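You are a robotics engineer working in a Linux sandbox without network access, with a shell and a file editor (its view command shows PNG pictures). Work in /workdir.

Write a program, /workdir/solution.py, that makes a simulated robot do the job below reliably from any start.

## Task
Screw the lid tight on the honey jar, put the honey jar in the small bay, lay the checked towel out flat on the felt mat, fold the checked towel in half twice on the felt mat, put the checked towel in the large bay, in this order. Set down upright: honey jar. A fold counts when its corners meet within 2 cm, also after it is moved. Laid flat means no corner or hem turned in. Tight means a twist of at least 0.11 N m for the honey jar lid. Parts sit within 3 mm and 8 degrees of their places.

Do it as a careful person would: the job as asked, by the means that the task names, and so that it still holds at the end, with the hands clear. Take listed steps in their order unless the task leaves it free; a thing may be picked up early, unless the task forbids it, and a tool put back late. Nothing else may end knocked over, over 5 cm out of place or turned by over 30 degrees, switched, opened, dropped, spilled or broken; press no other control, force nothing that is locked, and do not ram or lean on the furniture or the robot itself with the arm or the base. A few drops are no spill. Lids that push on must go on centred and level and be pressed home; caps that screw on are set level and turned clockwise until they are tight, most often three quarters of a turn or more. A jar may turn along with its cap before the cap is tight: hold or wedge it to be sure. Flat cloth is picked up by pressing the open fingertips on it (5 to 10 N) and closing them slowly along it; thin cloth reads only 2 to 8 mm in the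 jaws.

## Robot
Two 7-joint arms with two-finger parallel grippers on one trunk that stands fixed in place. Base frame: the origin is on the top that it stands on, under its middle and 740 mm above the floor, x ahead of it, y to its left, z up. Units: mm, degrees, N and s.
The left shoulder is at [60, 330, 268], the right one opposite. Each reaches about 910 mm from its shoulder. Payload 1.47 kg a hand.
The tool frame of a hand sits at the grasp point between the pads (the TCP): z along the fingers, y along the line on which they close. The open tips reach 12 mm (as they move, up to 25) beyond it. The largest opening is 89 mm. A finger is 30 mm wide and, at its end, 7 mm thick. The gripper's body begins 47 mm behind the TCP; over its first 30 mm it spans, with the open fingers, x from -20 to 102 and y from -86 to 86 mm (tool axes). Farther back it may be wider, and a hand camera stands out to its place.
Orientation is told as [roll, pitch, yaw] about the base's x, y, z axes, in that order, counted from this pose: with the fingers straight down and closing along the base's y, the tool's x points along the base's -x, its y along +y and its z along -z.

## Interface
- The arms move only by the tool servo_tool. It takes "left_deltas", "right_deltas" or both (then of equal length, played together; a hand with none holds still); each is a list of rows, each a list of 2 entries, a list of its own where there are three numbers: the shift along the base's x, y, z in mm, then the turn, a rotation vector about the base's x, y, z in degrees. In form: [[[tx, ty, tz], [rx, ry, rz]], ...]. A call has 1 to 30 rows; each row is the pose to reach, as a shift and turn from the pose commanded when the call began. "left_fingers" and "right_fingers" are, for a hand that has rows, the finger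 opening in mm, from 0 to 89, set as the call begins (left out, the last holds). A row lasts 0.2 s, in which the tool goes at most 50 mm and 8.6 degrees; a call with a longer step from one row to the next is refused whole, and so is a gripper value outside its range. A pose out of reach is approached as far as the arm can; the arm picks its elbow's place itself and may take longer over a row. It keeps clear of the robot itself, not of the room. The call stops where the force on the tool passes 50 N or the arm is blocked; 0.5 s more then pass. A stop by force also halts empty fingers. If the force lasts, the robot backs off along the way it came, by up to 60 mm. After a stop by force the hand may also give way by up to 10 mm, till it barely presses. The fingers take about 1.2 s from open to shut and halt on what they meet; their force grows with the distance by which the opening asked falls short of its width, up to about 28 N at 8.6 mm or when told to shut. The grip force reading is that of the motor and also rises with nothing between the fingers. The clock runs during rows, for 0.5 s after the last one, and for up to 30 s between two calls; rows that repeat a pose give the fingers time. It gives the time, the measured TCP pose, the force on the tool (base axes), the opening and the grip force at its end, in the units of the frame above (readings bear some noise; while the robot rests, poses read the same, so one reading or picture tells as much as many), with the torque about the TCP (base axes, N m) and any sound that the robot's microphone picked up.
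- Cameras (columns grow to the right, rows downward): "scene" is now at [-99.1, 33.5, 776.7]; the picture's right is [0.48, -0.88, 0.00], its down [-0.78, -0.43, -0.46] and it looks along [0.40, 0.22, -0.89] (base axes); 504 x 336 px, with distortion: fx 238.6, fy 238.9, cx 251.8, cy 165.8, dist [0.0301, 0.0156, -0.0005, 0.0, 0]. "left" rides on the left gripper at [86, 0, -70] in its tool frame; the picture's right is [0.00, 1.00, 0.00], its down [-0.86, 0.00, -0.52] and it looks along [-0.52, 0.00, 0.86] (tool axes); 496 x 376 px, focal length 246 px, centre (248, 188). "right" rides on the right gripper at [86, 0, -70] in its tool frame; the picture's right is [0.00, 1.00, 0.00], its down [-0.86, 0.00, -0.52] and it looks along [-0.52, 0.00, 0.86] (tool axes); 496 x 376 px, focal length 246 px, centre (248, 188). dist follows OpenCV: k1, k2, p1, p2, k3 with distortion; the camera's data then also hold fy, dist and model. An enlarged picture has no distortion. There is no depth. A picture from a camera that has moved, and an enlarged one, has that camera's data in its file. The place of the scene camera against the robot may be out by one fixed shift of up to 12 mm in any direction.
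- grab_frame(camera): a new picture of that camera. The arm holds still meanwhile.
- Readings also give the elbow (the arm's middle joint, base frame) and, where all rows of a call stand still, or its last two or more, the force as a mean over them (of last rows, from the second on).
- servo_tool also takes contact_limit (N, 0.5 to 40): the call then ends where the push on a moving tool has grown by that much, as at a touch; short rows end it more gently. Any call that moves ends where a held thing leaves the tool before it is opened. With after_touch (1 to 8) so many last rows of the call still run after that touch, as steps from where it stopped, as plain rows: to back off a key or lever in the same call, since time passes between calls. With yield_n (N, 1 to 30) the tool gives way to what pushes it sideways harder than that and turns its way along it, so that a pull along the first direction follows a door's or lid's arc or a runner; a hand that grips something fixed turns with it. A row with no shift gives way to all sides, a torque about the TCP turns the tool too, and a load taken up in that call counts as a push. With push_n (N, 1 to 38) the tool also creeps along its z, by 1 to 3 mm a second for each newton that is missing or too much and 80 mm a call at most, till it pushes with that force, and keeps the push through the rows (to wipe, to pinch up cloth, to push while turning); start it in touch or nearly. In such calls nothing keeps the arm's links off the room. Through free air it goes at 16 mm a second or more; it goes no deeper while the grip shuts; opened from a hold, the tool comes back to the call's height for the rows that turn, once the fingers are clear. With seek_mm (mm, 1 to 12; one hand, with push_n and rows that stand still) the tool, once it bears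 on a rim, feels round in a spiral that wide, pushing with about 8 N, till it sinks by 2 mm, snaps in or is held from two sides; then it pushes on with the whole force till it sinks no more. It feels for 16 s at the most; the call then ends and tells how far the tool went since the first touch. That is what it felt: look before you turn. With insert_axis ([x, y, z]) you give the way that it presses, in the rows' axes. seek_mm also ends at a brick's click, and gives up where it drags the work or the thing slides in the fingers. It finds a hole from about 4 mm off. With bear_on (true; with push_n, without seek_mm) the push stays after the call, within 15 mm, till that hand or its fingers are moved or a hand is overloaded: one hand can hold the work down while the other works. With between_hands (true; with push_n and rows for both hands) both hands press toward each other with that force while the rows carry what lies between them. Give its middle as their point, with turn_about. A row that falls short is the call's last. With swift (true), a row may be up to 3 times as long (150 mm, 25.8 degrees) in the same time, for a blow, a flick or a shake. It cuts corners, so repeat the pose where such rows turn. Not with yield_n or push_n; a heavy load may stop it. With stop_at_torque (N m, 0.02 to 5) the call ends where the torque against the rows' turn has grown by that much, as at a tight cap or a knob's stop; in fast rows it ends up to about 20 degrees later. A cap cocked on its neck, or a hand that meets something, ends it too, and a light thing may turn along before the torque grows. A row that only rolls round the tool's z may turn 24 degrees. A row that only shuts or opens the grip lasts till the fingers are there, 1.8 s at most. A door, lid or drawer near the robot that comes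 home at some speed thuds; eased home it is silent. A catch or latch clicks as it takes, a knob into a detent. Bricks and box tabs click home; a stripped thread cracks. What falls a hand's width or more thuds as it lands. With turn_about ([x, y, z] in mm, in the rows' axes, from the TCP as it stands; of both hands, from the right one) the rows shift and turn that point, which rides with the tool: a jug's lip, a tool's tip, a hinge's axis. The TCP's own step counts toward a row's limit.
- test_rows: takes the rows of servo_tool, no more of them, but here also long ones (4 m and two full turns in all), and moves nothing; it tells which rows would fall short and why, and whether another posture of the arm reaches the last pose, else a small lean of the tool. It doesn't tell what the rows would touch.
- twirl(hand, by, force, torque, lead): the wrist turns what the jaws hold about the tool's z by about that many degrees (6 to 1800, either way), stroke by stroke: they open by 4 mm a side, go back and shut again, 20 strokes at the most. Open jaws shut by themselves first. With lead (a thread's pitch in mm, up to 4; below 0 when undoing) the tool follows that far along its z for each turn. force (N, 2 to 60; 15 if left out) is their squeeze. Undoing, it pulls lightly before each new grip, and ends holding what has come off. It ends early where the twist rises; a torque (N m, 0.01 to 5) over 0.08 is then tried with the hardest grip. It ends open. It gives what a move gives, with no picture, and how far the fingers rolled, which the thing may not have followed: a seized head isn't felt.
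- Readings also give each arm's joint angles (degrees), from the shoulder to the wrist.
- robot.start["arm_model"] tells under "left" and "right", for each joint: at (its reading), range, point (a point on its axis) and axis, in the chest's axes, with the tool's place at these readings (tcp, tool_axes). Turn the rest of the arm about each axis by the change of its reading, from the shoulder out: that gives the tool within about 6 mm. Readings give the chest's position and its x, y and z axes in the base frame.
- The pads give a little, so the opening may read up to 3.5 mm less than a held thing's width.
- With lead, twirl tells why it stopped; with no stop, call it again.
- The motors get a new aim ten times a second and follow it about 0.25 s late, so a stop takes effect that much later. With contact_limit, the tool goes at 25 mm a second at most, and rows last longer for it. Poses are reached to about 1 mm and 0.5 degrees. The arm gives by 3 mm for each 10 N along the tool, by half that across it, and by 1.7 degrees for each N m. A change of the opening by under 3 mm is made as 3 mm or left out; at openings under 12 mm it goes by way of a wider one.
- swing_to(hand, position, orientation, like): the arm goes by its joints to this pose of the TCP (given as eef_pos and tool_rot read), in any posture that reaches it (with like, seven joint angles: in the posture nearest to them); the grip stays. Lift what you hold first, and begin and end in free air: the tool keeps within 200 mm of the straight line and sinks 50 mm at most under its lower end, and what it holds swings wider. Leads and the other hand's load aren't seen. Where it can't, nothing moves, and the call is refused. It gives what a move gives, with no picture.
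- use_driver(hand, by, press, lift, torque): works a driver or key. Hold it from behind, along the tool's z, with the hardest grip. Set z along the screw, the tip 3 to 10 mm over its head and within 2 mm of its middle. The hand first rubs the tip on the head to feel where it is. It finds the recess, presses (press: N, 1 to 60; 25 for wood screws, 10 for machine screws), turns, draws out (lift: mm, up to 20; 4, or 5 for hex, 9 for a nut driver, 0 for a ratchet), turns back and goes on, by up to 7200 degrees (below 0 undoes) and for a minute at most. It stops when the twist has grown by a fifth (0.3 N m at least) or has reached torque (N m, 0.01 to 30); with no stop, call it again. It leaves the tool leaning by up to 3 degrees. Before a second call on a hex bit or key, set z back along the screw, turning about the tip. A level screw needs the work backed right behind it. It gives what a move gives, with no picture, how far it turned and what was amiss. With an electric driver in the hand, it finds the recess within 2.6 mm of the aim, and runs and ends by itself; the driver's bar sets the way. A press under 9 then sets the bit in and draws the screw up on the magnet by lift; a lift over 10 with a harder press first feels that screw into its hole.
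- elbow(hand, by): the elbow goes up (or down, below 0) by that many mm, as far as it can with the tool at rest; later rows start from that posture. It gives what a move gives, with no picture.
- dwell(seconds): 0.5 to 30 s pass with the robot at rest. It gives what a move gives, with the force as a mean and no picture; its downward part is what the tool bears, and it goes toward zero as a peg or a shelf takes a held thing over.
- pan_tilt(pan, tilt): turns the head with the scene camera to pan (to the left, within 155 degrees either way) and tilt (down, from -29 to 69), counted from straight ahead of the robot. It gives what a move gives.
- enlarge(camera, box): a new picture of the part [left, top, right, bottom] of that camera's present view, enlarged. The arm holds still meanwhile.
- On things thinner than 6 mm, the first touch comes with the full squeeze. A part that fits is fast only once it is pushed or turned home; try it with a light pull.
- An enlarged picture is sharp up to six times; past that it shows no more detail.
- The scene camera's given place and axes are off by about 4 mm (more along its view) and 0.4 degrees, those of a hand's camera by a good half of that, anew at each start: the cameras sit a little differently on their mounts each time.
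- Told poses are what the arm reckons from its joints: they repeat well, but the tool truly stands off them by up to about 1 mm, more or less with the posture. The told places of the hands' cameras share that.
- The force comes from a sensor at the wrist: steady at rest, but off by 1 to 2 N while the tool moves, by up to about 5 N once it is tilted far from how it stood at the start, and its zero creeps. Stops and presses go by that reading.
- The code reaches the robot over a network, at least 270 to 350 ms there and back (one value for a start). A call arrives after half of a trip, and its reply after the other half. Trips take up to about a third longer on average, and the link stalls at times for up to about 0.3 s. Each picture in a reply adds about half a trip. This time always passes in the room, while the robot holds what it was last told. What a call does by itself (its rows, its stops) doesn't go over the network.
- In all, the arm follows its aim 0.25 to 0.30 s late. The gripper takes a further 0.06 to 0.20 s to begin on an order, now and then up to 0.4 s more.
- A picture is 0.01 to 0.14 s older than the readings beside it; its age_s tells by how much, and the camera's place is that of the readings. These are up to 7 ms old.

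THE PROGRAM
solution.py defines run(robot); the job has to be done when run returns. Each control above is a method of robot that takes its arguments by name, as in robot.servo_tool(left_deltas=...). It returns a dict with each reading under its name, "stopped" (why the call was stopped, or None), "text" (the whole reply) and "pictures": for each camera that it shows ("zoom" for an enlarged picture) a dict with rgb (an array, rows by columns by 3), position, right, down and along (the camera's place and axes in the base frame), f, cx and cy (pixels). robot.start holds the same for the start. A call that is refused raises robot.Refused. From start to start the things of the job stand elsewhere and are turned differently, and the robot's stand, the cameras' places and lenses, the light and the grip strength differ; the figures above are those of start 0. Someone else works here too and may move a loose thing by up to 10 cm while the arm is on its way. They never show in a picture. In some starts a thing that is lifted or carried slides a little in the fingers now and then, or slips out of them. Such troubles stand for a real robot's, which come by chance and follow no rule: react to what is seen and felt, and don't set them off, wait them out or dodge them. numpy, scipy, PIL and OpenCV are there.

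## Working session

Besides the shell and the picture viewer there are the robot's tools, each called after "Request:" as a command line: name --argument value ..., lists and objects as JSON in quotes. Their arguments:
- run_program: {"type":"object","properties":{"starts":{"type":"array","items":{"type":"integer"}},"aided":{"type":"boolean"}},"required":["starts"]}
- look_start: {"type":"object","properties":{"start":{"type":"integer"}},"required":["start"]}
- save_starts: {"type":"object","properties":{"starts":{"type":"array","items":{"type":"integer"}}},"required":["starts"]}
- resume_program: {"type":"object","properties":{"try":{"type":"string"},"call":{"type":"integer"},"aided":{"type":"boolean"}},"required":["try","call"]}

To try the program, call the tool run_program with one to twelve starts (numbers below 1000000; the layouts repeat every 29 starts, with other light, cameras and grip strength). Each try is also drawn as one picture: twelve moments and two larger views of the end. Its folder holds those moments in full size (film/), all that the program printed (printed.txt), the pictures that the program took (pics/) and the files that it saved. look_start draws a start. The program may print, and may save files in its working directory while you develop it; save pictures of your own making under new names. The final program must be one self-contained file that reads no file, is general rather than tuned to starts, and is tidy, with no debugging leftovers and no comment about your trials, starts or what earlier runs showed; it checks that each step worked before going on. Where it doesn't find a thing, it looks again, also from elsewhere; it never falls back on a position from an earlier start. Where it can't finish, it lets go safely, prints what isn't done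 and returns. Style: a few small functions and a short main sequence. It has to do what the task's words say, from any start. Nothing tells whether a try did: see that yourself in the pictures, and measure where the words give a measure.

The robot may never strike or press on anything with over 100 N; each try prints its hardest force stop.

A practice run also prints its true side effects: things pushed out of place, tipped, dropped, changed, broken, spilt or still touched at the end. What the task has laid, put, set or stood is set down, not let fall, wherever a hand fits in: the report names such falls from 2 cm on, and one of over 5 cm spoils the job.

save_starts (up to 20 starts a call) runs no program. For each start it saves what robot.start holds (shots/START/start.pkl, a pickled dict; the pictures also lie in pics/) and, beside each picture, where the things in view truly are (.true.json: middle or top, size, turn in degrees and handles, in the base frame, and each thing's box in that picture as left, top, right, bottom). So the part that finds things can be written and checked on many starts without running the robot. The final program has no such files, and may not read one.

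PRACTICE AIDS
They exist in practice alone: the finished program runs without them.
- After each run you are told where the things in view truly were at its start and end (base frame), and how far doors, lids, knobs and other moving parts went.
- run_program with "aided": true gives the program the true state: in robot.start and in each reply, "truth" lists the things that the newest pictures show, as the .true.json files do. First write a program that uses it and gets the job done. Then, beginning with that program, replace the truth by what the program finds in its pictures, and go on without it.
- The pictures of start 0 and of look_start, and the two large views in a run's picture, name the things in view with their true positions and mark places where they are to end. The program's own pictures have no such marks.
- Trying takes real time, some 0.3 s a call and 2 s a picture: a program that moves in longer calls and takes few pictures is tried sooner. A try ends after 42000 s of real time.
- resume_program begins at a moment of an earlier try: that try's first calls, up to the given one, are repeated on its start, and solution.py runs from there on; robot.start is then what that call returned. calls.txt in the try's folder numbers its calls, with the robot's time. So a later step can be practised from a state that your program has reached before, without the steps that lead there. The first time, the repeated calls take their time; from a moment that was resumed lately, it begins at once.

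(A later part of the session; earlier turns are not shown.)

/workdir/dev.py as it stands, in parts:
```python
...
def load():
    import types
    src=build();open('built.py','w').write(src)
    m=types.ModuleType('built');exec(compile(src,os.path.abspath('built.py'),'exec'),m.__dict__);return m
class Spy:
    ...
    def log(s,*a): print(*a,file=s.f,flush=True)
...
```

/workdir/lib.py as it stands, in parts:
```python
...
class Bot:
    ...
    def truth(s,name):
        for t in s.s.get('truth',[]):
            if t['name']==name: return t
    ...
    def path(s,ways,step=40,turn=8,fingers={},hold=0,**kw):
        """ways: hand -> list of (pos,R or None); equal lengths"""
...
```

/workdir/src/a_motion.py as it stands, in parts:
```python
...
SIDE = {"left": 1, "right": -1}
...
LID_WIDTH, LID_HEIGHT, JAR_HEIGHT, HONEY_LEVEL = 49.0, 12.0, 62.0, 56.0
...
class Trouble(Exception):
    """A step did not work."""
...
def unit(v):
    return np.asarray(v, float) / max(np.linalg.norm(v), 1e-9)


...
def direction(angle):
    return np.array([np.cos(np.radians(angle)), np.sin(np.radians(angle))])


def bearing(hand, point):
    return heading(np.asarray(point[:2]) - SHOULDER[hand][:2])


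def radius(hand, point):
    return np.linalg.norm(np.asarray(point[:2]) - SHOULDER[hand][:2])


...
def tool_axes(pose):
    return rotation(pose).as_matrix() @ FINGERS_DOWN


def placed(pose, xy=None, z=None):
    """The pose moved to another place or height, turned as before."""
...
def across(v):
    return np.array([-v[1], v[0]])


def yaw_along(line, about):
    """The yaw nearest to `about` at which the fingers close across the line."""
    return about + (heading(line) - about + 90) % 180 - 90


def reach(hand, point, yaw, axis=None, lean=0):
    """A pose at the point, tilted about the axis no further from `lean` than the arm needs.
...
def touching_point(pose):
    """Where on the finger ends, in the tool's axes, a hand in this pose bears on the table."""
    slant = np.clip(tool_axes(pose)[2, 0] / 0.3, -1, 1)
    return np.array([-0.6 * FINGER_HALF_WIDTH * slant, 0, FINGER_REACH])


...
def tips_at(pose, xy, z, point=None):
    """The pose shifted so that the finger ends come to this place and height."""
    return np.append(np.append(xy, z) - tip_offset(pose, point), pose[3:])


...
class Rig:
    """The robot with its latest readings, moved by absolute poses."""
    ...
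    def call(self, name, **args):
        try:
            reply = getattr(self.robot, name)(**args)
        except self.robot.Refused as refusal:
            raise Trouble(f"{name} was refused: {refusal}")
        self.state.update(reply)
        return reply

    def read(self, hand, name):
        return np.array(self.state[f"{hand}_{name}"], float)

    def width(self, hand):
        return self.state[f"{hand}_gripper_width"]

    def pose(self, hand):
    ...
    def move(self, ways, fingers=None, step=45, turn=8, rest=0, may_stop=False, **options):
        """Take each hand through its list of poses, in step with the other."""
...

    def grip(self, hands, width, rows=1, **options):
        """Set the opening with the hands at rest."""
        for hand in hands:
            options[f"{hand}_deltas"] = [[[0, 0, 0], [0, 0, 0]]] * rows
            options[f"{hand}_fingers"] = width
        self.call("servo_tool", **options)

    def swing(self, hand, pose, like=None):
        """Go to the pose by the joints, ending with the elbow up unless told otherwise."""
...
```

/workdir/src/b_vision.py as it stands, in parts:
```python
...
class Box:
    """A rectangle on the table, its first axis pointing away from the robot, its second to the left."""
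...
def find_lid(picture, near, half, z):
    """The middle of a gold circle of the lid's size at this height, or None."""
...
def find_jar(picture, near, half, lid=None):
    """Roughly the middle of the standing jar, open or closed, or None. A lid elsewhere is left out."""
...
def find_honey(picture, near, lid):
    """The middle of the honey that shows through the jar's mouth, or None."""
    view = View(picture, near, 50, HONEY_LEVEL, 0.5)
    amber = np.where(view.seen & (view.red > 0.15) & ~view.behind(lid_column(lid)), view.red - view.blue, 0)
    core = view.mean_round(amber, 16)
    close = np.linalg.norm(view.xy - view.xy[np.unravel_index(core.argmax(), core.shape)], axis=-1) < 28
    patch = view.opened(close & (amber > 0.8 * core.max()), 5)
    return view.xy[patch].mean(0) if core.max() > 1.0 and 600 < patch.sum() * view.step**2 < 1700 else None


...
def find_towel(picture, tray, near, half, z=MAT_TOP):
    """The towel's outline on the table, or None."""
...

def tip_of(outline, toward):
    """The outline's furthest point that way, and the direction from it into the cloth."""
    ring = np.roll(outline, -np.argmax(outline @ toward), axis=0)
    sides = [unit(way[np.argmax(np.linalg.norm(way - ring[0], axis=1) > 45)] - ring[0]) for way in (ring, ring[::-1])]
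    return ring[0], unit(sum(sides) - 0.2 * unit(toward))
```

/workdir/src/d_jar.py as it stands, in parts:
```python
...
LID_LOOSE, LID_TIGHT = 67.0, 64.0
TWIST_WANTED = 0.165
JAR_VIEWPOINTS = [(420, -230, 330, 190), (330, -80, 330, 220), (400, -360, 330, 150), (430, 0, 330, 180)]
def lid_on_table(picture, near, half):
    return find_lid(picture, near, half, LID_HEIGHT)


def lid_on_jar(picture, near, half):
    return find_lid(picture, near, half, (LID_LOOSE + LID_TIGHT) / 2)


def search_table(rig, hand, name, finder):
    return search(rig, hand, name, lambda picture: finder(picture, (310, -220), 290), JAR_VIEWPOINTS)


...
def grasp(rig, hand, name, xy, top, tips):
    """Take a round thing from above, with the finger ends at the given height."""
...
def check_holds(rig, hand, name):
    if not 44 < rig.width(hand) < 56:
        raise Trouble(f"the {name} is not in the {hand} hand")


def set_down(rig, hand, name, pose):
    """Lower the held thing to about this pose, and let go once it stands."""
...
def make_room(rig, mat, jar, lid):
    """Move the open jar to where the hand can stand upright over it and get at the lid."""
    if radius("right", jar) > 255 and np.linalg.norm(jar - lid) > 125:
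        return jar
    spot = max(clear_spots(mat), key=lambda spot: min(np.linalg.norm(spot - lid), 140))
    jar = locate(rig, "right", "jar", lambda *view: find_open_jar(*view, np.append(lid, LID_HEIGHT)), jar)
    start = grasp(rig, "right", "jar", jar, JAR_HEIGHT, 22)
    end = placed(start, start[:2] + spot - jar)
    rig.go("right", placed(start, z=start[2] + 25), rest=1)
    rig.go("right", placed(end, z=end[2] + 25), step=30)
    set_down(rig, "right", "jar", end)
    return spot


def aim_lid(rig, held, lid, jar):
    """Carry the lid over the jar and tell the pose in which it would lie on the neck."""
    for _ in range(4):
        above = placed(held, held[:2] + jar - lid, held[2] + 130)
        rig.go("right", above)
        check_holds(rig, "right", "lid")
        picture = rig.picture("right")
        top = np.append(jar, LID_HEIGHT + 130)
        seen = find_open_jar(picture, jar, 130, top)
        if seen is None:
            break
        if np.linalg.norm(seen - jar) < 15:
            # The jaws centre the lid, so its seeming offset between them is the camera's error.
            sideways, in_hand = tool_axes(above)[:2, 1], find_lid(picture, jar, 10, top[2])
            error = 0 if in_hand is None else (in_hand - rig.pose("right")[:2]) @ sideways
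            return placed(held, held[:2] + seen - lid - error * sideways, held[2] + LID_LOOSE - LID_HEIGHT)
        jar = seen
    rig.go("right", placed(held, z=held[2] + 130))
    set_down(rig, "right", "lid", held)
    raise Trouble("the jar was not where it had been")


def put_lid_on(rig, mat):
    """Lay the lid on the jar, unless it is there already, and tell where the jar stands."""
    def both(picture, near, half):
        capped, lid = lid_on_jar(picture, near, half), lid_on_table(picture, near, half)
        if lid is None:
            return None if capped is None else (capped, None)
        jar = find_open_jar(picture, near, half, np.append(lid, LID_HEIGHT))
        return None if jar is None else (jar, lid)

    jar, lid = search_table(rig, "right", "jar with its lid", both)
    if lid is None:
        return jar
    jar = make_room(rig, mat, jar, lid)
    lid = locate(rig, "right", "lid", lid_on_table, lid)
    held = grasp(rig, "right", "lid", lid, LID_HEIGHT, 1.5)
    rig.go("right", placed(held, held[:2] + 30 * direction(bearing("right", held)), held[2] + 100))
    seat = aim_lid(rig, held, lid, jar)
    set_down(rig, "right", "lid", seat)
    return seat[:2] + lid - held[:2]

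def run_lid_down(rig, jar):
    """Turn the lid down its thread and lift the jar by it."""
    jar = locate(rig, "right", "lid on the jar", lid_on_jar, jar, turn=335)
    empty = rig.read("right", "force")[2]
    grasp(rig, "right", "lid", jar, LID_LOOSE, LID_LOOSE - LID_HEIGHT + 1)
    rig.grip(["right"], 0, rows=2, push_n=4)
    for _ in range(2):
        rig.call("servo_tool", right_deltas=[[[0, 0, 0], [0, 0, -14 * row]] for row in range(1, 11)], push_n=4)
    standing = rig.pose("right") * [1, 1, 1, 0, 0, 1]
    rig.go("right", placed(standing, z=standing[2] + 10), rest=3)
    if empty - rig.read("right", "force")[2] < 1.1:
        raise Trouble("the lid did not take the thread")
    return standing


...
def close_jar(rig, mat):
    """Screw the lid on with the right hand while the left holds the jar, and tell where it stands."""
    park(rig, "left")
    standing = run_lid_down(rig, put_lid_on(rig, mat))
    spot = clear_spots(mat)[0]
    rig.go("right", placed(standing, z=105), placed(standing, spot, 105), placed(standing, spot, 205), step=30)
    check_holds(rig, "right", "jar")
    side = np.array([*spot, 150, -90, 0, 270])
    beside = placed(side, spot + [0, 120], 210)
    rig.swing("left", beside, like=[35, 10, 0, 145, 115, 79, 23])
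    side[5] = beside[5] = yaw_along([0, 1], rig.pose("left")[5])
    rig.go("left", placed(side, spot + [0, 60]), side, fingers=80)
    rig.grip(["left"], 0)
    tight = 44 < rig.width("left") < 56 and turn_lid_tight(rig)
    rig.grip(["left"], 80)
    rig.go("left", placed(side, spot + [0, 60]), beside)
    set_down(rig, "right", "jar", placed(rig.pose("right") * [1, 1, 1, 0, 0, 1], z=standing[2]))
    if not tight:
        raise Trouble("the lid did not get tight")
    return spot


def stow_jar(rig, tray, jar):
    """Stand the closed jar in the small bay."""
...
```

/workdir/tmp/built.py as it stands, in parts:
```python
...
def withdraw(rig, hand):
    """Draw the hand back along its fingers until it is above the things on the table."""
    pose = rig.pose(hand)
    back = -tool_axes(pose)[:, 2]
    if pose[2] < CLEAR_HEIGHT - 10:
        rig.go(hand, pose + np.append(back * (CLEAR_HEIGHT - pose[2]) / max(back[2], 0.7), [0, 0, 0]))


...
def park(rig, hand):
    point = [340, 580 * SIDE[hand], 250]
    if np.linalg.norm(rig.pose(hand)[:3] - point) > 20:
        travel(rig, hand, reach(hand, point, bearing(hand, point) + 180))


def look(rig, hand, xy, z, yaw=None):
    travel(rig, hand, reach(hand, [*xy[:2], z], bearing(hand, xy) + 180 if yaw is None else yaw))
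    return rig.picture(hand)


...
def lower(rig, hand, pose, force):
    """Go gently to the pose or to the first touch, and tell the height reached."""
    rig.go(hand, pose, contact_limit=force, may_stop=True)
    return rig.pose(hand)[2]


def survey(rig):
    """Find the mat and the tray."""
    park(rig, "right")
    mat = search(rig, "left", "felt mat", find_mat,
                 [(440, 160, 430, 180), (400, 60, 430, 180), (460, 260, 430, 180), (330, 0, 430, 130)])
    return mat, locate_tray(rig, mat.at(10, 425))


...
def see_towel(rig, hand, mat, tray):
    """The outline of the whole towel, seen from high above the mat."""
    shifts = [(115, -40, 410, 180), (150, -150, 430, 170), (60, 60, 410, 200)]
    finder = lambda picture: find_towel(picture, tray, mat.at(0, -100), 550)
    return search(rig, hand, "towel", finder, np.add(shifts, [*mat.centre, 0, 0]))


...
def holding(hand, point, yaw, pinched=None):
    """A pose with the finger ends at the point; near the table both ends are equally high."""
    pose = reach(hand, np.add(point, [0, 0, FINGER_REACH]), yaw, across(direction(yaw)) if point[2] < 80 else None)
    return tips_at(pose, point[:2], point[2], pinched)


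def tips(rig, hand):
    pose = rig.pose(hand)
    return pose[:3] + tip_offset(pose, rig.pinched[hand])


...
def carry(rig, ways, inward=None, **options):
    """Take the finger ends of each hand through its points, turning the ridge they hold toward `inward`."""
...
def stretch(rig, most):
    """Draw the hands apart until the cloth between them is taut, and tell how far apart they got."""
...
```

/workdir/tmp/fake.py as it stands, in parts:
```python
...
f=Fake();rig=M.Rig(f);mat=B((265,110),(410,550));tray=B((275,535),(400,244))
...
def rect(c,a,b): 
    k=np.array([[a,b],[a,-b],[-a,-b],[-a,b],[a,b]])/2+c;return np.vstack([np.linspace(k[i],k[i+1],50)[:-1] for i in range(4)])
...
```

```bash
cd /workdir; python3 - <<'E'
p='src/b_vision.py';s=open(p).read()
s=s.replace("amber > 0.8 * core.max()","amber > 0.72 * core.max()").replace("600 < patch.sum()","400 < patch.sum()")
a=s.index('def tip_of')
s=s[:a]+'''def tip_of(outline, toward):
    """The outline's furthest point that way, and the directions of the two sides that leave it."""
    ring = np.roll(outline, -np.argmax(outline @ toward), axis=0)
    sides = [way[np.argmax(np.linalg.norm(way - ring[0], axis=1) > 50)] - ring[0] for way in (ring, ring[::-1])]
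    return ring[0], [unit(side) for side in sides]
'''
open(p,'w').write(s)
p='src/d_jar.py';s=open(p).read()
s=s.replace("TWIST_WANTED = 0.165","TWIST_WANTED = 0.15")
s=s.replace("lambda *view: find_open_jar(*view, np.append(lid, LID_HEIGHT))","lambda *view: find_jar(*view, np.append(lid, LID_HEIGHT))")
a=s.index('def aim_lid');b=s.index('def run_lid_down')
s=s[:a]+'''def aim_lid(rig, held, lid, jar):
    """Carry the lid to the jar, and tell where the jar's mouth is."""
    for _ in range(4):
        shift = np.append(jar - lid - 25 * tool_axes(held)[:2, 0], 130)
        rig.go("right", held + np.append(shift, [0, 0, 0]))
        check_holds(rig, "right", "lid")
        picture, top = rig.picture("right"), np.append(lid, LID_HEIGHT) + shift
        seen = find_jar(picture, jar, 130, top)
        if seen is None:
            break
        mouth = find_honey(picture, seen, top)
        if np.linalg.norm(seen - jar) < 20:
            # The jaws centre the lid, so its seeming offset between them is the camera's error.
            sideways, in_hand = tool_axes(held)[:2, 1], find_lid(picture, top, 10, top[2])
            error = 0 if in_hand is None else (in_hand - rig.pose("right")[:2]) @ sideways
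            return (seen if mouth is None else mouth) - error * sideways
        jar = seen
    raise Trouble("the jar was not where it had been")


def seat_lid(rig, seat):
    """Lower the lid on the neck and feel for the place where it sinks; tell whether it did."""
    rig.go("right", placed(seat, z=seat[2] + 18))
    if lower(rig, "right", placed(seat, z=seat[2] - 3), 2.5) > seat[2] + 2:
        rig.grip(["right"], 0, rows=3, push_n=6, seek_mm=7, insert_axis=[0, 0, -1], may_stop=True)
    check_holds(rig, "right", "lid")
    return rig.pose("right")[2] < seat[2] + 3


def put_lid_on(rig, mat):
    """Lay the lid on the jar, unless it is there already, and tell where the jar stands."""
    def both(picture, near, half):
        capped, lid = lid_on_jar(picture, near, half), lid_on_table(picture, near, half)
        if lid is None:
            return None if capped is None else (capped, None)
        jar = find_jar(picture, near, half, np.append(lid, LID_HEIGHT))
        return None if jar is None else (jar, lid)

    jar, lid = search_table(rig, "right", "jar with its lid", both)
    if lid is None:
        return jar
    jar = make_room(rig, mat, jar, lid)
    lid = locate(rig, "right", "lid", lid_on_table, lid)
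    held = grasp(rig, "right", "lid", lid, LID_HEIGHT, 1.5)
    lifted = placed(held, held[:2] + 30 * direction(bearing("right", held)), held[2] + 100)
    rig.go("right", lifted)
    try:
        for _ in range(3):
            jar = aim_lid(rig, held, lid, jar)
            if seat_lid(rig, placed(held, held[:2] + jar - lid, held[2] + LID_LOOSE - LID_HEIGHT)):
                rig.grip(["right"], 70)
                return jar
            withdraw(rig, "right")
        raise Trouble("the lid did not sink on the neck")
    except Trouble:
        if 44 < rig.width("right") < 56:
            withdraw(rig, "right")
            rig.go("right", lifted)
            set_down(rig, "right", "lid", held)
        raise


'''+s[b:]
s=s.replace("side = np.array([*spot, 150, -90, 0, 270])","side = np.array([*spot, 150, -89.8, 0, 270])")
open(p,'w').write(s)
p='src/a_motion.py';s=open(p).read()
s=s.replace('''    def grip(self, hands, width, rows=1, **options):
        """Set the opening with the hands at rest."""
        for hand in hands:
            options[f"{hand}_deltas"] = [[[0, 0, 0], [0, 0, 0]]] * rows
            options[f"{hand}_fingers"] = width
        self.call("servo_tool", **options)
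''','''    def grip(self, hands, width, rows=1, may_stop=True, **options):
        """Set the opening with the hands at rest."""
        for hand in hands:
            options[f"{hand}_deltas"] = [[[0, 0, 0], [0, 0, 0]]] * rows
            options[f"{hand}_fingers"] = width
        self.call("servo_tool", **options)
''').replace("rows=1, may_stop=True, ","rows=1, ")
open(p,'w').write(s)
p='src/d_jar.py';s=open(p).read()
s=s.replace("insert_axis=[0, 0, -1], may_stop=True)","insert_axis=[0, 0, -1])")
open(p,'w').write(s)
E
cat > tmp/exp1.py <<'E'
# experiment on the nearly flat towel
import numpy as np
def boxes(M,spy):
    def box(c,size):
        c=np.array(c[:2]);return M.Box([c+np.array(size)/2*[a,b] for a in(1,-1) for b in(1,-1)])
    return box([315,260],M.MAT_SIZE),box([325,685],M.TRAY_SIZE)
def tools(M,rig,mat,tray):
    class T:pass
    def locate(hand,near,toward):
        for attempt in range(4):
            out=M.direction(M.bearing(hand,near));spot=near+out*max(25,290-M.radius(hand,near))
            o=M.find_towel(M.look(rig,hand,spot,210),tray,near,170)
            tip,sides=M.tip_of(o,toward)
            if np.linalg.norm(tip-near)<60:M.print('tip',tip,sides);return tip,sides
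            near=tip
    def pinch(hand,xy,closing,about,opening,layers=1,force=7):
        yaw=M.yaw_along(M.across(closing),about)
        low=M.holding(hand,[*xy,M.MAT_TOP+1.5*layers],yaw);rig.pinched[hand]=M.touching_point(low)
        if abs(rig.pose(hand)[5]-yaw)>50 or np.linalg.norm(rig.pose(hand)[:2]-xy)>150:M.withdraw(rig,hand);rig.swing(hand,M.placed(low,z=130))
        rig.go(hand,M.placed(low,z=low[2]+40),fingers=opening);rig.go(hand,low,step=20)
        rig.grip([hand],opening,rows=3,push_n=force);rig.grip([hand],0,rows=2,push_n=force)
        rig.grip([hand],0,rows=2)
        rig.go(hand,M.placed(rig.pose(hand),z=low[2]+8),may_stop=True)
        return rig.width(hand)>0.7
    def pinch_corner(hand,near,toward,along,about,opening,layers=1):
        for k in range(3):
            tip,sides=locate(hand,near,toward)
            edge,other=sorted(sides,key=lambda s:-abs(s@along));n=M.across(edge);n=n*np.sign(n@other)
            if pinch(hand,tip+edge*(opening/2+9)+n*12,edge,about,opening,layers):return tip
            rig.grip([hand],opening);opening+=8;near=tip
        raise M.Trouble('no pinch')
    def unpinch(openings,out,force=4):
        z=[[[0,0,0],[0,0,0]]]
        rig.call('servo_tool',push_n=force,**{f'{h}_deltas':z*3 for h in openings})
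        rig.call('servo_tool',push_n=force,**{f'{h}_deltas':z*4 for h in openings},**{f'{h}_fingers':w for h,w in openings.items()})
        rig.move({h:[rig.pose(h)+np.array([*(out*w/2),0,0,0,0])] for h,w in openings.items()},step=5,push_n=force)
        rig.move({h:[M.placed(rig.pose(h),z=rig.pose(h)[2]+40)] for h in openings},step=20)
    def drag(ways,force=4):
        for h,(a,b) in ways.items():
            low=M.holding(h,[*a,90],M.bearing(h,b)+180);rig.pinched[h]=M.touching_point(low)
            M.withdraw(rig,h);rig.swing(h,M.placed(low,z=130))
            low=M.reach(h,[*a,30],low[5]);rig.pinched[h]=M.touching_point(low);low=M.tips_at(low,a,M.MAT_TOP+1.5)
            rig.go(h,M.placed(low,z=low[2]+40),fingers=0);rig.go(h,low,step=20)
        rig.grip(list(ways),0,rows=3,push_n=force)
        rig.move({h:[M.tips_at(M.reach(h,[*b,30],rig.pose(h)[5]),b,M.tips(rig,h)[2],rig.pinched[h])] for h,(a,b) in ways.items()},step=10,push_n=force)
        rig.move({h:[M.placed(rig.pose(h),z=rig.pose(h)[2]+40)] for h in ways},step=20)
    def see():
        M.park(rig,'right');o=M.see_towel(rig,'left',mat,tray)
        c={(a,b):M.tip_of(o,np.array([a,b]))[0] for a in(1,-1) for b in(1,-1)};M.print('corners',c);return c
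    for f in(locate,pinch,pinch_corner,unpinch,drag,see):setattr(T,f.__name__,staticmethod(f))
    return T
def go(M,rig,spy):
    mat,tray=boxes(M,spy);T=tools(M,rig,mat,tray);X,Y=np.eye(2);H=M.HANDS
    op={'left':40,'right':28};about={'left':270,'right':90}
    for h,near in(('left',[473,486]),('right',[529,34])):T.pinch_corner(h,np.array(near,float),X+M.SIDE[h]*Y,X,about[h],op[h])
    ridge={h:Y for h in H};mid=225
    def edge(ms,span,**k):M.carry(rig,{h:[np.add(m,[0,M.SIDE[h]*span/2,0]) for m in ms] for h in H},ridge,**k)
    edge([[400,mid,150],[330,mid,300]],410);span=M.stretch(rig,440);rig.picture('scene')
    edge([[215,mid,290]],span-3,rest=2)
    edge([[330,mid,180],[492,mid,30]],span-3,step=25);rig.picture('scene');rig.picture('left')
    edge([[494,mid,4.5]],span-3,step=10);rig.picture('left')
    T.unpinch(op,X);c=T.see()
    T.drag({h:(c[-1,M.SIDE[h]]+[12,-12*M.SIDE[h]],np.array([205.,mid+M.SIDE[h]*213])) for h in H});c=T.see()
    # drape fold
    for h in H:T.pinch_corner(h,c[1,M.SIDE[h]],X+M.SIDE[h]*Y,X,about[h],op[h])
    edge([[420,mid,150],[400,mid,300]],415);span=M.stretch(rig,440)-3
    edge([[590,mid,300],[590,mid,80]],span);edge([[265,mid,50]],span,step=25);edge([[345,mid,100]],span,step=20)
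    rig.picture('scene');P=[rig.picture(h) for h in H]
    cs=np.array(spy.truth['checked towel']['own_corners']);low=cs[np.argsort(cs[:,2])[:2]];low=low[np.argsort(-low[:,1])]
    for h,p,t in zip(H,P,low):
        o=M.find_towel(p,tray,t,100);M.print('trailing',t,None if o is None else M.tip_of(o,X+M.SIDE[h]*Y))
    goal={h:t[:2]+[-op[h]-9,-12*M.SIDE[h]] for h,t in zip(H,low)}
    M.carry(rig,{h:[[goal[h][0]-35,goal[h][1],78],[*goal[h],30],[*goal[h],6]] for h in H},step=15);rig.picture('left')
    T.unpinch(op,X,3);c=T.see()
    # two-layer pinches
    M.print('two layers',T.pinch_corner('left',c[1,-1],X-Y,Y,180,40,2),T.pinch_corner('right',c[-1,-1],-X-Y,Y,0,40,2))
E
cat > solution.py <<'E'
import sys,os,traceback;sys.path.insert(0,'/workdir');sys.path.insert(0,'/workdir/tmp')
import dev, numpy as np
def run(robot):
    M=dev.load();spy=dev.Spy(robot);rig=M.Rig(spy)
    M.print=lambda *a:(print(*a),spy.log('>>>',*a))
    try:
        if robot.start['time']>1:
            import exp1;exp1.go(M,rig,spy);return
        mat,tray=M.survey(rig)
        jar=M.close_jar(rig,mat)
        tray=M.stow_jar(rig,tray,jar)
    except M.Trouble as t:
        M.print('TROUBLE',t,[f.name for f in traceback.extract_tb(t.__traceback__)][1:])
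E
cat tmp/fake.py | head -60; python3 -c "
import json;d=json.load(open('runs/015_start22/my/199_left.json'));print(d['state']);print({k:v.get('centre') for k,v in d['truth'].items()})"
```

```text
# dry run with a kinematic stand-in, to catch plain coding errors
import sys,os,pickle;sys.path.insert(0,'/workdir');os.chdir('/workdir/tmp')
import dev,numpy as np,vis,glob
from scipy.spatial.transform import Rotation as R
M=dev.load()
class B(M.Box):
    def __init__(s,c,size): s.centre=np.array(c,float);s.size=np.array(size,float);s.axes=np.eye(2)
class Fake:
    class Refused(Exception):pass
    def __init__(s):
        s.start=pickle.load(open('/workdir/shots/0/start.pkl','rb'));s.s={k:v for k,v in s.start.items() if k.startswith(('left','right'))};s.t=0;s.w=50;s.tq=0;s.n=0
    def setp(s,h,p,r):
        s.s[h+'_eef_pos']=list(p);s.s[h+'_tool_rot']=list(r.as_euler('xyz',degrees=True))
    def out(s): s.n+=1;return {**s.s,'stopped':None,'text':'','time':s.t}
    def servo_tool(s,**k):
        for h in M.HANDS:
            rows=k.get(h+'_deltas')
            if not rows: continue
            assert len(rows)<=30
            P=np.array([[0,0,0]]+[r[0] for r in rows]);Q=R.from_rotvec([[0,0,0]]+[r[1] for r in rows],degrees=True)
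            assert np.linalg.norm(np.diff(P,axis=0),axis=1).max()<=50
            d=np.degrees((Q[1:]*Q[:-1].inv()).magnitude()).max();assert d<=8.6 or 'push_n' in k,d
            s.setp(h,np.add(s.s[h+'_eef_pos'],rows[-1][0]),Q[-1]*R.from_euler('xyz',s.s[h+'_tool_rot'],degrees=True))
            j=list(s.s[h+'_joint angles']);j[6]+=M.SIDE[h]*sum((Q[i+1]*Q[i].inv()).as_rotvec(degrees=True)[2] for i in range(len(rows)));s.s[h+'_joint angles']=j
            if h+'_fingers' in k: s.s[h+'_gripper_width']=k[h+'_fingers'] or s.w
            if 'push_n' in k: s.s[h+'_force']=[0,0,-2.2]
            if 'stop_at_torque' in k: s.s[h+'_ft_torque']=[0,0,.2]
        s.t+=len(k.get('left_deltas') or k['right_deltas'])*.2+.9
        return s.out()
    def swing_to(s,hand,position,orientation,like):
        s.setp(hand,position,R.from_euler('xyz',orientation,degrees=True));s.s[hand+'_joint angles']=like;s.t+=3.5;return s.out()
    def grab_frame(s,camera): return {'pictures':{camera:None}}
import warnings;warnings.simplefilter('ignore')
f=Fake();rig=M.Rig(f);mat=B((265,110),(410,550));tray=B((275,535),(400,244))
M.find_mat=lambda p:mat;M.find_tray=lambda p:tray
M.find_lid=lambda p,near,half,z:(np.array([200.,-200]) if z<20 else None) if half>200 else np.array(near[:2],float)
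M.find_open_jar=lambda p,near,half,lid=None:np.array([230.,-300]) if half>200 else np.array(near[:2],float)
def rect(c,a,b): 
    k=np.array([[a,b],[a,-b],[-a,-b],[-a,b],[a,b]])/2+c;return np.vstack([np.linspace(k[i],k[i+1],50)[:-1] for i in range(4)])
M.find_towel=lambda p,tray,near,half:rect([310,70],300,450)
M.locate_tip=lambda rig,hand,tray,near,toward,*a:(M.look(rig,hand,near,200),(np.array(near,float),-M.unit(toward)))[1]
if __name__=='__main__':
    M.VARIANT.update(steep=1,lean=50,about=90)
    mat,tray=M.survey(rig);jar=M.close_jar(rig,mat);tray=M.stow_jar(rig,tray,jar);print(f.t,f.n);f.w=2
    corners=M.spread(rig,mat,tray);print(f.t)
    M.fold_lengthwise(rig,mat,tray,corners);M.fold_across(rig,mat,tray,B((385,70),(150,450)));M.stow_towel(rig,tray,B((385,180),(150,225)));print(f.t,f.n)
{'left_eef_pos': [428.5, 219.4, 409.9], 'left_tool_rot': [-0.1, -0.2, -180.0], 'left_force': [-0.6, 0.0, 0.2], 'left_ft_torque': [0.0, -0.1, 0.0], 'left_gripper_width': 88.8, 'left_grasp_force': 0.1, 'left_joint angles': [15.5, -15.8, 1.0, 103.2, 0.2, 92.8, 16.5], 'left_elbow': [32.1, 336.9, 564.2], 'right_eef_pos': [340.0, -580.1, 249.6], 'right_tool_rot': [0.1, 0.0, 138.1], 'right_force': [-0.3, 0.1, 0.0], 'right_ft_torque': [-0.02, -0.05, -0.01], 'right_gripper_width': 88.8, 'right_grasp_force': 0.0, 'right_joint angles': [-40.7, -19.0, -0.9, 132.5, -0.4, 66.5, 0.5], 'right_elbow': [25.1, -300.9, 561.9], 'left_mean force': [-0.55, 0.01, 0.24], 'right_mean force': [-0.2, 0.13, -0.09]}
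{'honey jar': [478.0, 684.0, 37.0], 'honey jar lid': [478.0, 684.0, 64.0], 'small bay': None, 'checked towel': [359.0, 242.0, 6.0], 'large bay': None, 'gift tray': [325.0, 685.0, 20.0], 'felt mat': None, 'candle': [-105.0, -240.0, 50.0]}
```

```bash
cd /workdir; python3 - <<'E'
p='tmp/exp1.py';s=open(p).read()
a=s.index("    M.print('two layers'")
s=s[:a]+'''    T.pinch_corner('left',c[1,-1],X-Y,Y,180,40,2);M.carry(rig,{'left':[M.tips(rig,'left')+[0,0,25]]});rig.picture('scene')
    M.carry(rig,{'left':[M.tips(rig,'left')*[1,1,0]+[0,0,6]]});T.unpinch({'left':40},-Y,3);M.park(rig,'left')
    T.pinch_corner('right',c[-1,-1],-X-Y,Y,180,40,2);M.carry(rig,{'right':[M.tips(rig,'right')+[0,0,25]]});rig.picture('scene')
'''
open(p,'w').write(s)
p='tmp/fake.py';s=open(p).read()
s=s.replace("M.find_open_jar=lambda p,near,half,lid=None:","M.find_honey=lambda p,near,lid:np.array(near[:2],float)\nM.find_jar=lambda p,near,half,lid=None:")
open(p,'w').write(s)
E
cat > tmp/f1.py <<'E'
from fake import *
import exp1
mat,tray=M.survey(rig);jar=M.close_jar(rig,mat);tray=M.stow_jar(rig,tray,jar);print(f.t,f.n);f.w=2
class S:truth={'checked towel':{'own_corners':[[500,450,3],[500,0,3],[200,450,50],[200,0,50]]}}
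M.find_towel=lambda p,tray,near,half:rect([350,240],300,450);M.print=lambda *a:None
exp1.go(M,rig,S);print(f.t,f.n)
E
cd tmp; python3 f1.py
```

```text
113.99999999999994 64
311.5000000000002 167
```

Request:
resume_program --try "runs/015_start22" --call 199 --aided true

```text
start 22: the program ran to its end; ended at 711 s after 157 calls; force stops 0; side effects: gift towel is still touched; picture: runs/016_start22/film.png
truly, at the start (base frame, mm): honey jar middle [299.0, -147.0, 31.0], turned -149.0 degrees; honey jar lid middle [187.0, -107.0, 6.0], turned 35.0 degrees; small bay top [477.0, 685.0, 6.0], turned 90.0 degrees; checked towel middle [308.0, 206.0, 26.0], its own corners [[177.0, 171.0, 6.0], [269.0, 247.0, 4.0], [426.0, 249.0, 6.0], [408.0, 105.0, 4.0]], 25% lying open; large bay top [280.0, 685.0, 6.0], turned 90.0 degrees; gift tray middle [325.0, 685.0, 20.0], turned -90.0 degrees
truly, at the end (base frame, mm): honey jar middle [478.0, 684.0, 37.0], turned -128.0 degrees; honey jar lid middle [478.0, 684.0, 64.0], turned 155.0 degrees; small bay top [477.0, 685.0, 6.0], turned 90.0 degrees; checked towel middle [455.0, 202.0, 10.0], its own corners [[473.0, 410.0, 5.0], [505.0, -33.0, 1.0], [530.0, -18.0, 4.0], [497.0, 420.0, 15.0]], 47% lying open; felt mat top [315.0, 260.0, 3.0], turned 90.0 degrees; gift tray middle [325.0, 685.0, 20.0], turned -90.0 degrees
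tip [472. 483.] [array([-1. , -0.1]), array([ 0.2, -1. ])]
tip [527.  36.] [array([0., 1.]), array([-1. , -0.1])]
tip [531.  38.] [array([-0.,  1.]), array([-1. , -0.1])]
tip [539.  43.] [array([-0.1,  1. ]), array([-1. , -0.3])]
span 427.8121992913829
corners {(1, 1): array([536., 444.]), (1, -1): array([534.5,   3. ]), (-1, 1): array([233., 453.]), (-1, -1): array([209. , -10.5])}
corners {(1, 1): array([510.5, 460.5]), (1, -1): array([522.5,   1.5]), (-1, 1): array([203., 447.]), (-1, -1): array([195.5,  -4.5])}
tip [510.5 457.5] [array([-1.,  0.]), array([ 0.1, -1. ])]
tip [525.5   3.5] [array([0., 1.]), array([-1. , -0.1])]
tip [528.5   6.5] [array([-0.1,  1. ]), array([-1. , -0.1])]
span 430.7030929621898
trailing [506. 432.  15.] (array([519., 443.]), [array([-1. ,  0.1]), array([ 0.3, -1. ])])
trailing [528.  -7.   5.] None
corners {(1, 1): array([510.5, 447. ]), (1, -1): array([528.5,  -9. ]), (-1, 1): array([380., 453.]), (-1, -1): array([372.5, -10.5])}
tip [530.5  -6. ] [array([0., 1.]), array([-1.,  0.])]
tip [373.5 -11.5] [array([ 1. , -0.1]), array([-0.,  1.])]
```

Request:
run_program --starts '[0,1,2,4,7,9,12,13,14,15,17,18]' --aided true

```text
start 0: the program ran to its end; ended at 27 s after 13 calls; force stops 0; side effects: none; picture: runs/017_start0/film.png
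truly, at the start (base frame, mm): honey jar middle [308.0, -256.0, 31.0], turned 144.0 degrees; honey jar lid middle [220.0, -149.0, 6.0], turned -164.0 degrees; small bay top [427.0, 635.0, 6.0], turned 90.0 degrees; checked towel middle [311.0, 246.0, 26.0], its own corners [[180.0, 213.0, 10.0], [265.0, 282.0, 4.0], [422.0, 248.0, 7.0], [371.0, 202.0, 22.0]], 28% lying open; felt mat top [265.0, 210.0, 3.0], turned 90.0 degrees; gift tray middle [275.0, 635.0, 20.0], turned -90.0 degrees
truly, at the end (base frame, mm): honey jar middle [308.0, -256.0, 31.0], turned 144.0 degrees; honey jar lid middle [174.0, -195.0, 6.0], turned -157.0 degrees; small bay top [427.0, 635.0, 6.0], turned 90.0 degrees; checked towel middle [311.0, 246.0, 26.0], its own corners [[180.0, 213.0, 10.0], [265.0, 282.0, 4.0], [422.0, 248.0, 7.0], [371.0, 202.0, 22.0]], 28% lying open; felt mat top [265.0, 210.0, 3.0], turned 90.0 degrees; large bay top [230.0, 635.0, 6.0], turned 90.0 degrees; gift tray middle [275.0, 635.0, 20.0], turned -90.0 degrees
TROUBLE the lid is not in the right hand ['close_jar', 'put_lid_on', 'grasp', 'check_holds']

start 1: the program ran to its end; ended at 66 s after 32 calls; force stops 0; side effects: none; picture: runs/017_start1/film.png
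truly, at the start (base frame, mm): honey jar middle [455.0, -221.0, 31.0], turned 24.0 degrees; honey jar lid middle [311.0, -265.0, 6.0], turned -162.0 degrees; small bay top [427.0, 535.0, 6.0], turned 90.0 degrees; checked towel middle [233.0, 183.0, 25.0], its own corners [[122.0, 91.0, 6.0], [175.0, 202.0, 4.0], [320.0, 235.0, 4.0], [378.0, 124.0, 4.0]], 28% lying open; felt mat top [265.0, 110.0, 3.0], turned 90.0 degrees; gift tray middle [275.0, 535.0, 20.0], turned -90.0 degrees
truly, at the end (base frame, mm): honey jar middle [385.0, -214.0, 31.0], turned -4.0 degrees; honey jar lid middle [385.0, -214.0, 58.0], turned -83.0 degrees; small bay top [427.0, 535.0, 6.0], turned 90.0 degrees; checked towel middle [233.0, 183.0, 25.0], its own corners [[122.0, 91.0, 6.0], [175.0, 202.0, 4.0], [320.0, 235.0, 4.0], [378.0, 124.0, 4.0]], 28% lying open; felt mat top [265.0, 110.0, 3.0], turned 90.0 degrees; large bay top [230.0, 535.0, 6.0], turned 90.0 degrees; gift tray middle [275.0, 535.0, 20.0], turned -90.0 degrees
TROUBLE stopped in row 7 (right hand): the held thing left the tool; the commanded pose is now the measured one ['close_jar', 'go', 'move']

start 2: the program ran to its end; ended at 161 s after 79 calls; force stops 0; side effects: none; picture: runs/017_start2/film.png
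truly, at the start (base frame, mm): honey jar middle [203.0, -225.0, 31.0], turned -80.0 degrees; honey jar lid middle [373.0, -234.0, 6.0], turned 128.0 degrees; small bay top [427.0, 535.0, 6.0], turned 90.0 degrees; checked towel middle [244.0, 157.0, 24.0], its own corners [[109.0, 134.0, 12.0], [196.0, 207.0, 4.0], [356.0, 174.0, 4.0], [263.0, 82.0, 14.0]], 27% lying open; felt mat top [265.0, 110.0, 3.0], turned 90.0 degrees; gift tray middle [275.0, 535.0, 20.0], turned -90.0 degrees
truly, at the end (base frame, mm): honey jar middle [429.0, 532.0, 37.0], turned -61.0 degrees; honey jar lid middle [429.0, 532.0, 64.0], turned -113.0 degrees; small bay top [427.0, 535.0, 6.0], turned 90.0 degrees; checked towel middle [244.0, 157.0, 24.0], its own corners [[109.0, 134.0, 12.0], [196.0, 207.0, 4.0], [356.0, 174.0, 4.0], [263.0, 82.0, 14.0]], 27% lying open; felt mat top [265.0, 110.0, 3.0], turned 90.0 degrees; large bay top [230.0, 535.0, 6.0], turned 90.0 degrees; gift tray middle [275.0, 535.0, 20.0], turned -90.0 degrees

start 4: the program ran to its end; ended at 28 s after 13 calls; force stops 0; side effects: none; picture: runs/017_start4/film.png
truly, at the start (base frame, mm): honey jar middle [177.0, -198.0, 31.0], turned 28.0 degrees; honey jar lid middle [354.0, -243.0, 6.0], turned 29.0 degrees; small bay top [477.0, 585.0, 6.0], turned 90.0 degrees; checked towel middle [368.0, 128.0, 25.0], its own corners [[231.0, 103.0, 11.0], [325.0, 172.0, 4.0], [457.0, 140.0, 4.0], [394.0, 41.0, 4.0]], 25% lying open; felt mat top [315.0, 160.0, 3.0], turned 90.0 degrees; large bay top [280.0, 585.0, 6.0], turned 90.0 degrees; gift tray middle [325.0, 585.0, 20.0], turned -90.0 degrees
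truly, at the end (base frame, mm): honey jar middle [171.0, -292.0, 31.0], turned 18.0 degrees; small bay top [477.0, 585.0, 6.0], turned 90.0 degrees; checked towel middle [368.0, 128.0, 25.0], its own corners [[231.0, 103.0, 11.0], [325.0, 172.0, 4.0], [457.0, 140.0, 4.0], [394.0, 41.0, 4.0]], 25% lying open; felt mat top [315.0, 160.0, 3.0], turned 90.0 degrees; large bay top [280.0, 585.0, 6.0], turned 90.0 degrees; gift tray middle [325.0, 585.0, 20.0], turned -90.0 degrees; candle middle [-105.0, -340.0, 50.0], turned 70.0 degrees
TROUBLE the jar is not in the right hand ['close_jar', 'put_lid_on', 'make_room', 'grasp', 'check_holds']

start 7: the program ran to its end; ended at 135 s after 67 calls; force stops 0; side effects: none; picture: runs/017_start7/film.png
truly, at the start (base frame, mm): honey jar middle [369.0, -211.0, 31.0], turned -61.0 degrees; honey jar lid middle [178.0, -250.0, 6.0], turned 34.0 degrees; small bay top [427.0, 535.0, 6.0], turned 90.0 degrees; checked towel middle [274.0, 190.0, 26.0], its own corners [[141.0, 126.0, 8.0], [233.0, 227.0, 4.0], [380.0, 228.0, 4.0], [352.0, 51.0, 4.0]], 26% lying open; felt mat top [265.0, 110.0, 3.0], turned 90.0 degrees; gift tray middle [275.0, 535.0, 20.0], turned -90.0 degrees
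truly, at the end (base frame, mm): honey jar middle [427.0, 532.0, 37.0], turned -45.0 degrees; honey jar lid middle [427.0, 532.0, 64.0], turned 140.0 degrees; small bay top [427.0, 535.0, 6.0], turned 90.0 degrees; checked towel middle [274.0, 190.0, 26.0], its own corners [[141.0, 126.0, 8.0], [233.0, 227.0, 4.0], [380.0, 228.0, 4.0], [352.0, 51.0, 4.0]], 26% lying open; felt mat top [265.0, 110.0, 3.0], turned 90.0 degrees; large bay top [230.0, 535.0, 6.0], turned 90.0 degrees; gift tray middle [275.0, 535.0, 20.0], turned -90.0 degrees

start 9: the program ran to its end; ended at 27 s after 13 calls; force stops 0; side effects: none; picture: runs/017_start9/film.png
truly, at the start (base frame, mm): honey jar middle [185.0, -224.0, 31.0], turned 149.0 degrees; honey jar lid middle [430.0, -226.0, 6.0], turned -54.0 degrees; small bay top [477.0, 585.0, 6.0], turned 90.0 degrees; checked towel middle [293.0, 192.0, 25.0], its own corners [[167.0, 142.0, 12.0], [238.0, 237.0, 4.0], [385.0, 206.0, 4.0], [381.0, 105.0, 4.0]], 25% lying open; felt mat top [315.0, 160.0, 3.0], turned 90.0 degrees; large bay top [280.0, 585.0, 6.0], turned 90.0 degrees; gift tray middle [325.0, 585.0, 20.0], turned -90.0 degrees
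truly, at the end (base frame, mm): honey jar middle [238.0, -169.0, 31.0], turned 150.0 degrees; honey jar lid middle [430.0, -226.0, 6.0], turned -54.0 degrees; small bay top [477.0, 585.0, 6.0], turned 90.0 degrees; checked towel middle [293.0, 192.0, 25.0], its own corners [[167.0, 142.0, 12.0], [238.0, 237.0, 4.0], [385.0, 206.0, 4.0], [381.0, 105.0, 4.0]], 25% lying open; felt mat top [315.0, 160.0, 3.0], turned 90.0 degrees; large bay top [280.0, 585.0, 6.0], turned 90.0 degrees; gift tray middle [325.0, 585.0, 20.0], turned -90.0 degrees; candle middle [-105.0, -340.0, 50.0], turned 70.0 degrees
TROUBLE the jar is not in the right hand ['close_jar', 'put_lid_on', 'make_room', 'grasp', 'check_holds']

start 12: the program ran to its end; ended at 146 s after 72 calls; force stops 0; side effects: none; picture: runs/017_start12/film.png
truly, at the start (base frame, mm): honey jar middle [387.0, -280.0, 31.0], turned -117.0 degrees; honey jar lid middle [132.0, -240.0, 6.0], turned -91.0 degrees; small bay top [427.0, 535.0, 6.0], turned 90.0 degrees; checked towel middle [300.0, 174.0, 24.0], its own corners [[185.0, 93.0, 4.0], [249.0, 198.0, 4.0], [415.0, 220.0, 8.0], [334.0, 136.0, 56.0]], 25% lying open; felt mat top [265.0, 110.0, 3.0], turned 90.0 degrees; gift tray middle [275.0, 535.0, 20.0], turned -90.0 degrees
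truly, at the end (base frame, mm): honey jar middle [427.0, 535.0, 37.0], turned -103.0 degrees; honey jar lid middle [427.0, 535.0, 64.0], turned 22.0 degrees; small bay top [427.0, 535.0, 6.0], turned 90.0 degrees; checked towel middle [300.0, 174.0, 24.0], its own corners [[185.0, 93.0, 4.0], [249.0, 198.0, 4.0], [415.0, 220.0, 8.0], [334.0, 136.0, 56.0]], 25% lying open; felt mat top [265.0, 110.0, 3.0], turned 90.0 degrees; large bay top [230.0, 535.0, 6.0], turned 90.0 degrees; gift tray middle [275.0, 535.0, 20.0], turned -90.0 degrees

start 13: the program ran to its end; ended at 136 s after 65 calls; force stops 0; side effects: none; picture: runs/017_start13/film.png
truly, at the start (base frame, mm): honey jar middle [424.0, -225.0, 31.0], turned 65.0 degrees; honey jar lid middle [230.0, -272.0, 6.0], turned 169.0 degrees; small bay top [427.0, 535.0, 6.0], turned 90.0 degrees; checked towel middle [312.0, 141.0, 23.0], its own corners [[181.0, 83.0, 4.0], [265.0, 184.0, 4.0], [417.0, 190.0, 4.0], [401.0, 28.0, 4.0]], 27% lying open; felt mat top [265.0, 110.0, 3.0], turned 90.0 degrees; gift tray middle [275.0, 535.0, 20.0], turned -90.0 degrees
truly, at the end (base frame, mm): honey jar middle [429.0, 533.0, 37.0], turned 93.0 degrees; honey jar lid middle [429.0, 533.0, 64.0], turned -60.0 degrees; small bay top [427.0, 535.0, 6.0], turned 90.0 degrees; checked towel middle [312.0, 141.0, 23.0], its own corners [[181.0, 83.0, 4.0], [265.0, 184.0, 4.0], [417.0, 190.0, 4.0], [401.0, 28.0, 4.0]], 27% lying open; felt mat top [265.0, 110.0, 3.0], turned 90.0 degrees; large bay top [230.0, 535.0, 6.0], turned 90.0 degrees; gift tray middle [275.0, 535.0, 20.0], turned -90.0 degrees

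start 14: the program ran to its end; ended at 31 s after 13 calls; force stops 0; side effects: none; picture: runs/017_start14/film.png
truly, at the start (base frame, mm): honey jar middle [337.0, -204.0, 31.0], turned 89.0 degrees; honey jar lid middle [251.0, -172.0, 6.0], turned 55.0 degrees; small bay top [477.0, 585.0, 6.0], turned 90.0 degrees; checked towel middle [309.0, 118.0, 26.0], its own corners [[208.0, 29.0, 9.0], [258.0, 147.0, 4.0], [418.0, 187.0, 4.0], [393.0, 60.0, 4.0]], 23% lying open; felt mat top [315.0, 160.0, 3.0], turned 90.0 degrees; large bay top [280.0, 585.0, 6.0], turned 90.0 degrees
truly, at the end (base frame, mm): honey jar middle [337.0, -204.0, 31.0], turned 89.0 degrees; honey jar lid middle [251.0, -172.0, 6.0], turned 55.0 degrees; small bay top [477.0, 585.0, 6.0], turned 90.0 degrees; checked towel middle [309.0, 118.0, 26.0], its own corners [[208.0, 29.0, 9.0], [258.0, 147.0, 4.0], [418.0, 187.0, 4.0], [393.0, 60.0, 4.0]], 23% lying open; felt mat top [315.0, 160.0, 3.0], turned 90.0 degrees; large bay top [280.0, 585.0, 6.0], turned 90.0 degrees; gift tray middle [325.0, 585.0, 20.0], turned -90.0 degrees
TROUBLE the jar is not in the right hand ['close_jar', 'put_lid_on', 'make_room', 'grasp', 'check_holds']

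start 15: the program ran to its end; ended at 168 s after 83 calls; force stops 0; side effects: none; picture: runs/017_start15/film.png
truly, at the start (base frame, mm): honey jar middle [161.0, -212.0, 31.0], turned -149.0 degrees; honey jar lid middle [347.0, -220.0, 6.0], turned -170.0 degrees; small bay top [477.0, 585.0, 6.0], turned 90.0 degrees; checked towel middle [333.0, 252.0, 25.0], its own corners [[266.0, 152.0, 4.0], [282.0, 270.0, 4.0], [417.0, 322.0, 4.0], [446.0, 172.0, 4.0]], 27% lying open; felt mat top [315.0, 160.0, 3.0], turned 90.0 degrees; large bay top [280.0, 585.0, 6.0], turned 90.0 degrees; gift tray middle [325.0, 585.0, 20.0], turned -90.0 degrees
truly, at the end (base frame, mm): honey jar middle [480.0, 587.0, 37.0], turned -122.0 degrees; honey jar lid middle [480.0, 587.0, 64.0], turned -42.0 degrees; small bay top [477.0, 585.0, 6.0], turned 90.0 degrees; checked towel middle [333.0, 252.0, 25.0], its own corners [[266.0, 152.0, 4.0], [282.0, 270.0, 4.0], [417.0, 322.0, 4.0], [446.0, 172.0, 4.0]], 27% lying open; felt mat top [315.0, 160.0, 3.0], turned 90.0 degrees; large bay top [280.0, 585.0, 6.0], turned 90.0 degrees; gift tray middle [325.0, 585.0, 20.0], turned -90.0 degrees

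start 17: the program ran to its end; ended at 134 s after 68 calls; force stops 0; side effects: none; picture: runs/017_start17/film.png
truly, at the start (base frame, mm): honey jar middle [342.0, -207.0, 31.0], turned 160.0 degrees; honey jar lid middle [232.0, -289.0, 6.0], turned -128.0 degrees; small bay top [427.0, 535.0, 6.0], turned 90.0 degrees; checked towel middle [267.0, 148.0, 25.0], its own corners [[173.0, 54.0, 4.0], [217.0, 191.0, 4.0], [365.0, 214.0, 4.0], [302.0, 73.0, 32.0]], 22% lying open; felt mat top [265.0, 110.0, 3.0], turned 90.0 degrees; gift tray middle [275.0, 535.0, 20.0], turned -90.0 degrees
truly, at the end (base frame, mm): honey jar middle [428.0, 533.0, 37.0], turned -179.0 degrees; honey jar lid middle [428.0, 533.0, 64.0], turned -6.0 degrees; small bay top [427.0, 535.0, 6.0], turned 90.0 degrees; checked towel middle [267.0, 148.0, 25.0], its own corners [[173.0, 54.0, 4.0], [217.0, 191.0, 4.0], [365.0, 214.0, 4.0], [302.0, 73.0, 32.0]], 22% lying open; felt mat top [265.0, 110.0, 3.0], turned 90.0 degrees; large bay top [230.0, 535.0, 6.0], turned 90.0 degrees; gift tray middle [275.0, 535.0, 20.0], turned -90.0 degrees

start 18: the program ran to its end; ended at 144 s after 70 calls; force stops 0; side effects: none; picture: runs/017_start18/film.png
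truly, at the start (base frame, mm): honey jar middle [448.0, -187.0, 31.0], turned 121.0 degrees; honey jar lid middle [249.0, -250.0, 6.0], turned 89.0 degrees; small bay top [477.0, 585.0, 6.0], turned 90.0 degrees; checked towel middle [311.0, 220.0, 25.0], its own corners [[179.0, 170.0, 10.0], [264.0, 272.0, 4.0], [408.0, 222.0, 4.0], [378.0, 128.0, 4.0]], 24% lying open; felt mat top [315.0, 160.0, 3.0], turned 90.0 degrees; large bay top [280.0, 585.0, 6.0], turned 90.0 degrees; gift tray middle [325.0, 585.0, 20.0], turned -90.0 degrees
truly, at the end (base frame, mm): honey jar middle [479.0, 584.0, 37.0], turned 150.0 degrees; honey jar lid middle [479.0, 584.0, 64.0], turned -144.0 degrees; small bay top [477.0, 585.0, 6.0], turned 90.0 degrees; checked towel middle [311.0, 220.0, 25.0], its own corners [[179.0, 170.0, 10.0], [264.0, 272.0, 4.0], [408.0, 222.0, 4.0], [378.0, 128.0, 4.0]], 24% lying open; felt mat top [315.0, 160.0, 3.0], turned 90.0 degrees; large bay top [280.0, 585.0, 6.0], turned 90.0 degrees; gift tray middle [325.0, 585.0, 20.0], turned -90.0 degrees
```

```bash
ls -ld --time-style=full-iso /workdir/runs/01[67]*/built.py /workdir/runs/01[67]*/log.txt | awk '{print $7,$9}' | cut -c1-8,19- | head -8
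```

```text
06:42:19 /workdir/runs/016_start22/built.py
07:32:00 /workdir/runs/016_start22/log.txt
07:34:44 /workdir/runs/017_start0/built.py
07:36:04 /workdir/runs/017_start0/log.txt
07:35:14 /workdir/runs/017_start1/built.py
07:39:20 /workdir/runs/017_start1/log.txt
07:35:22 /workdir/runs/017_start12/built.py
07:45:23 /workdir/runs/017_start12/log.txt
```

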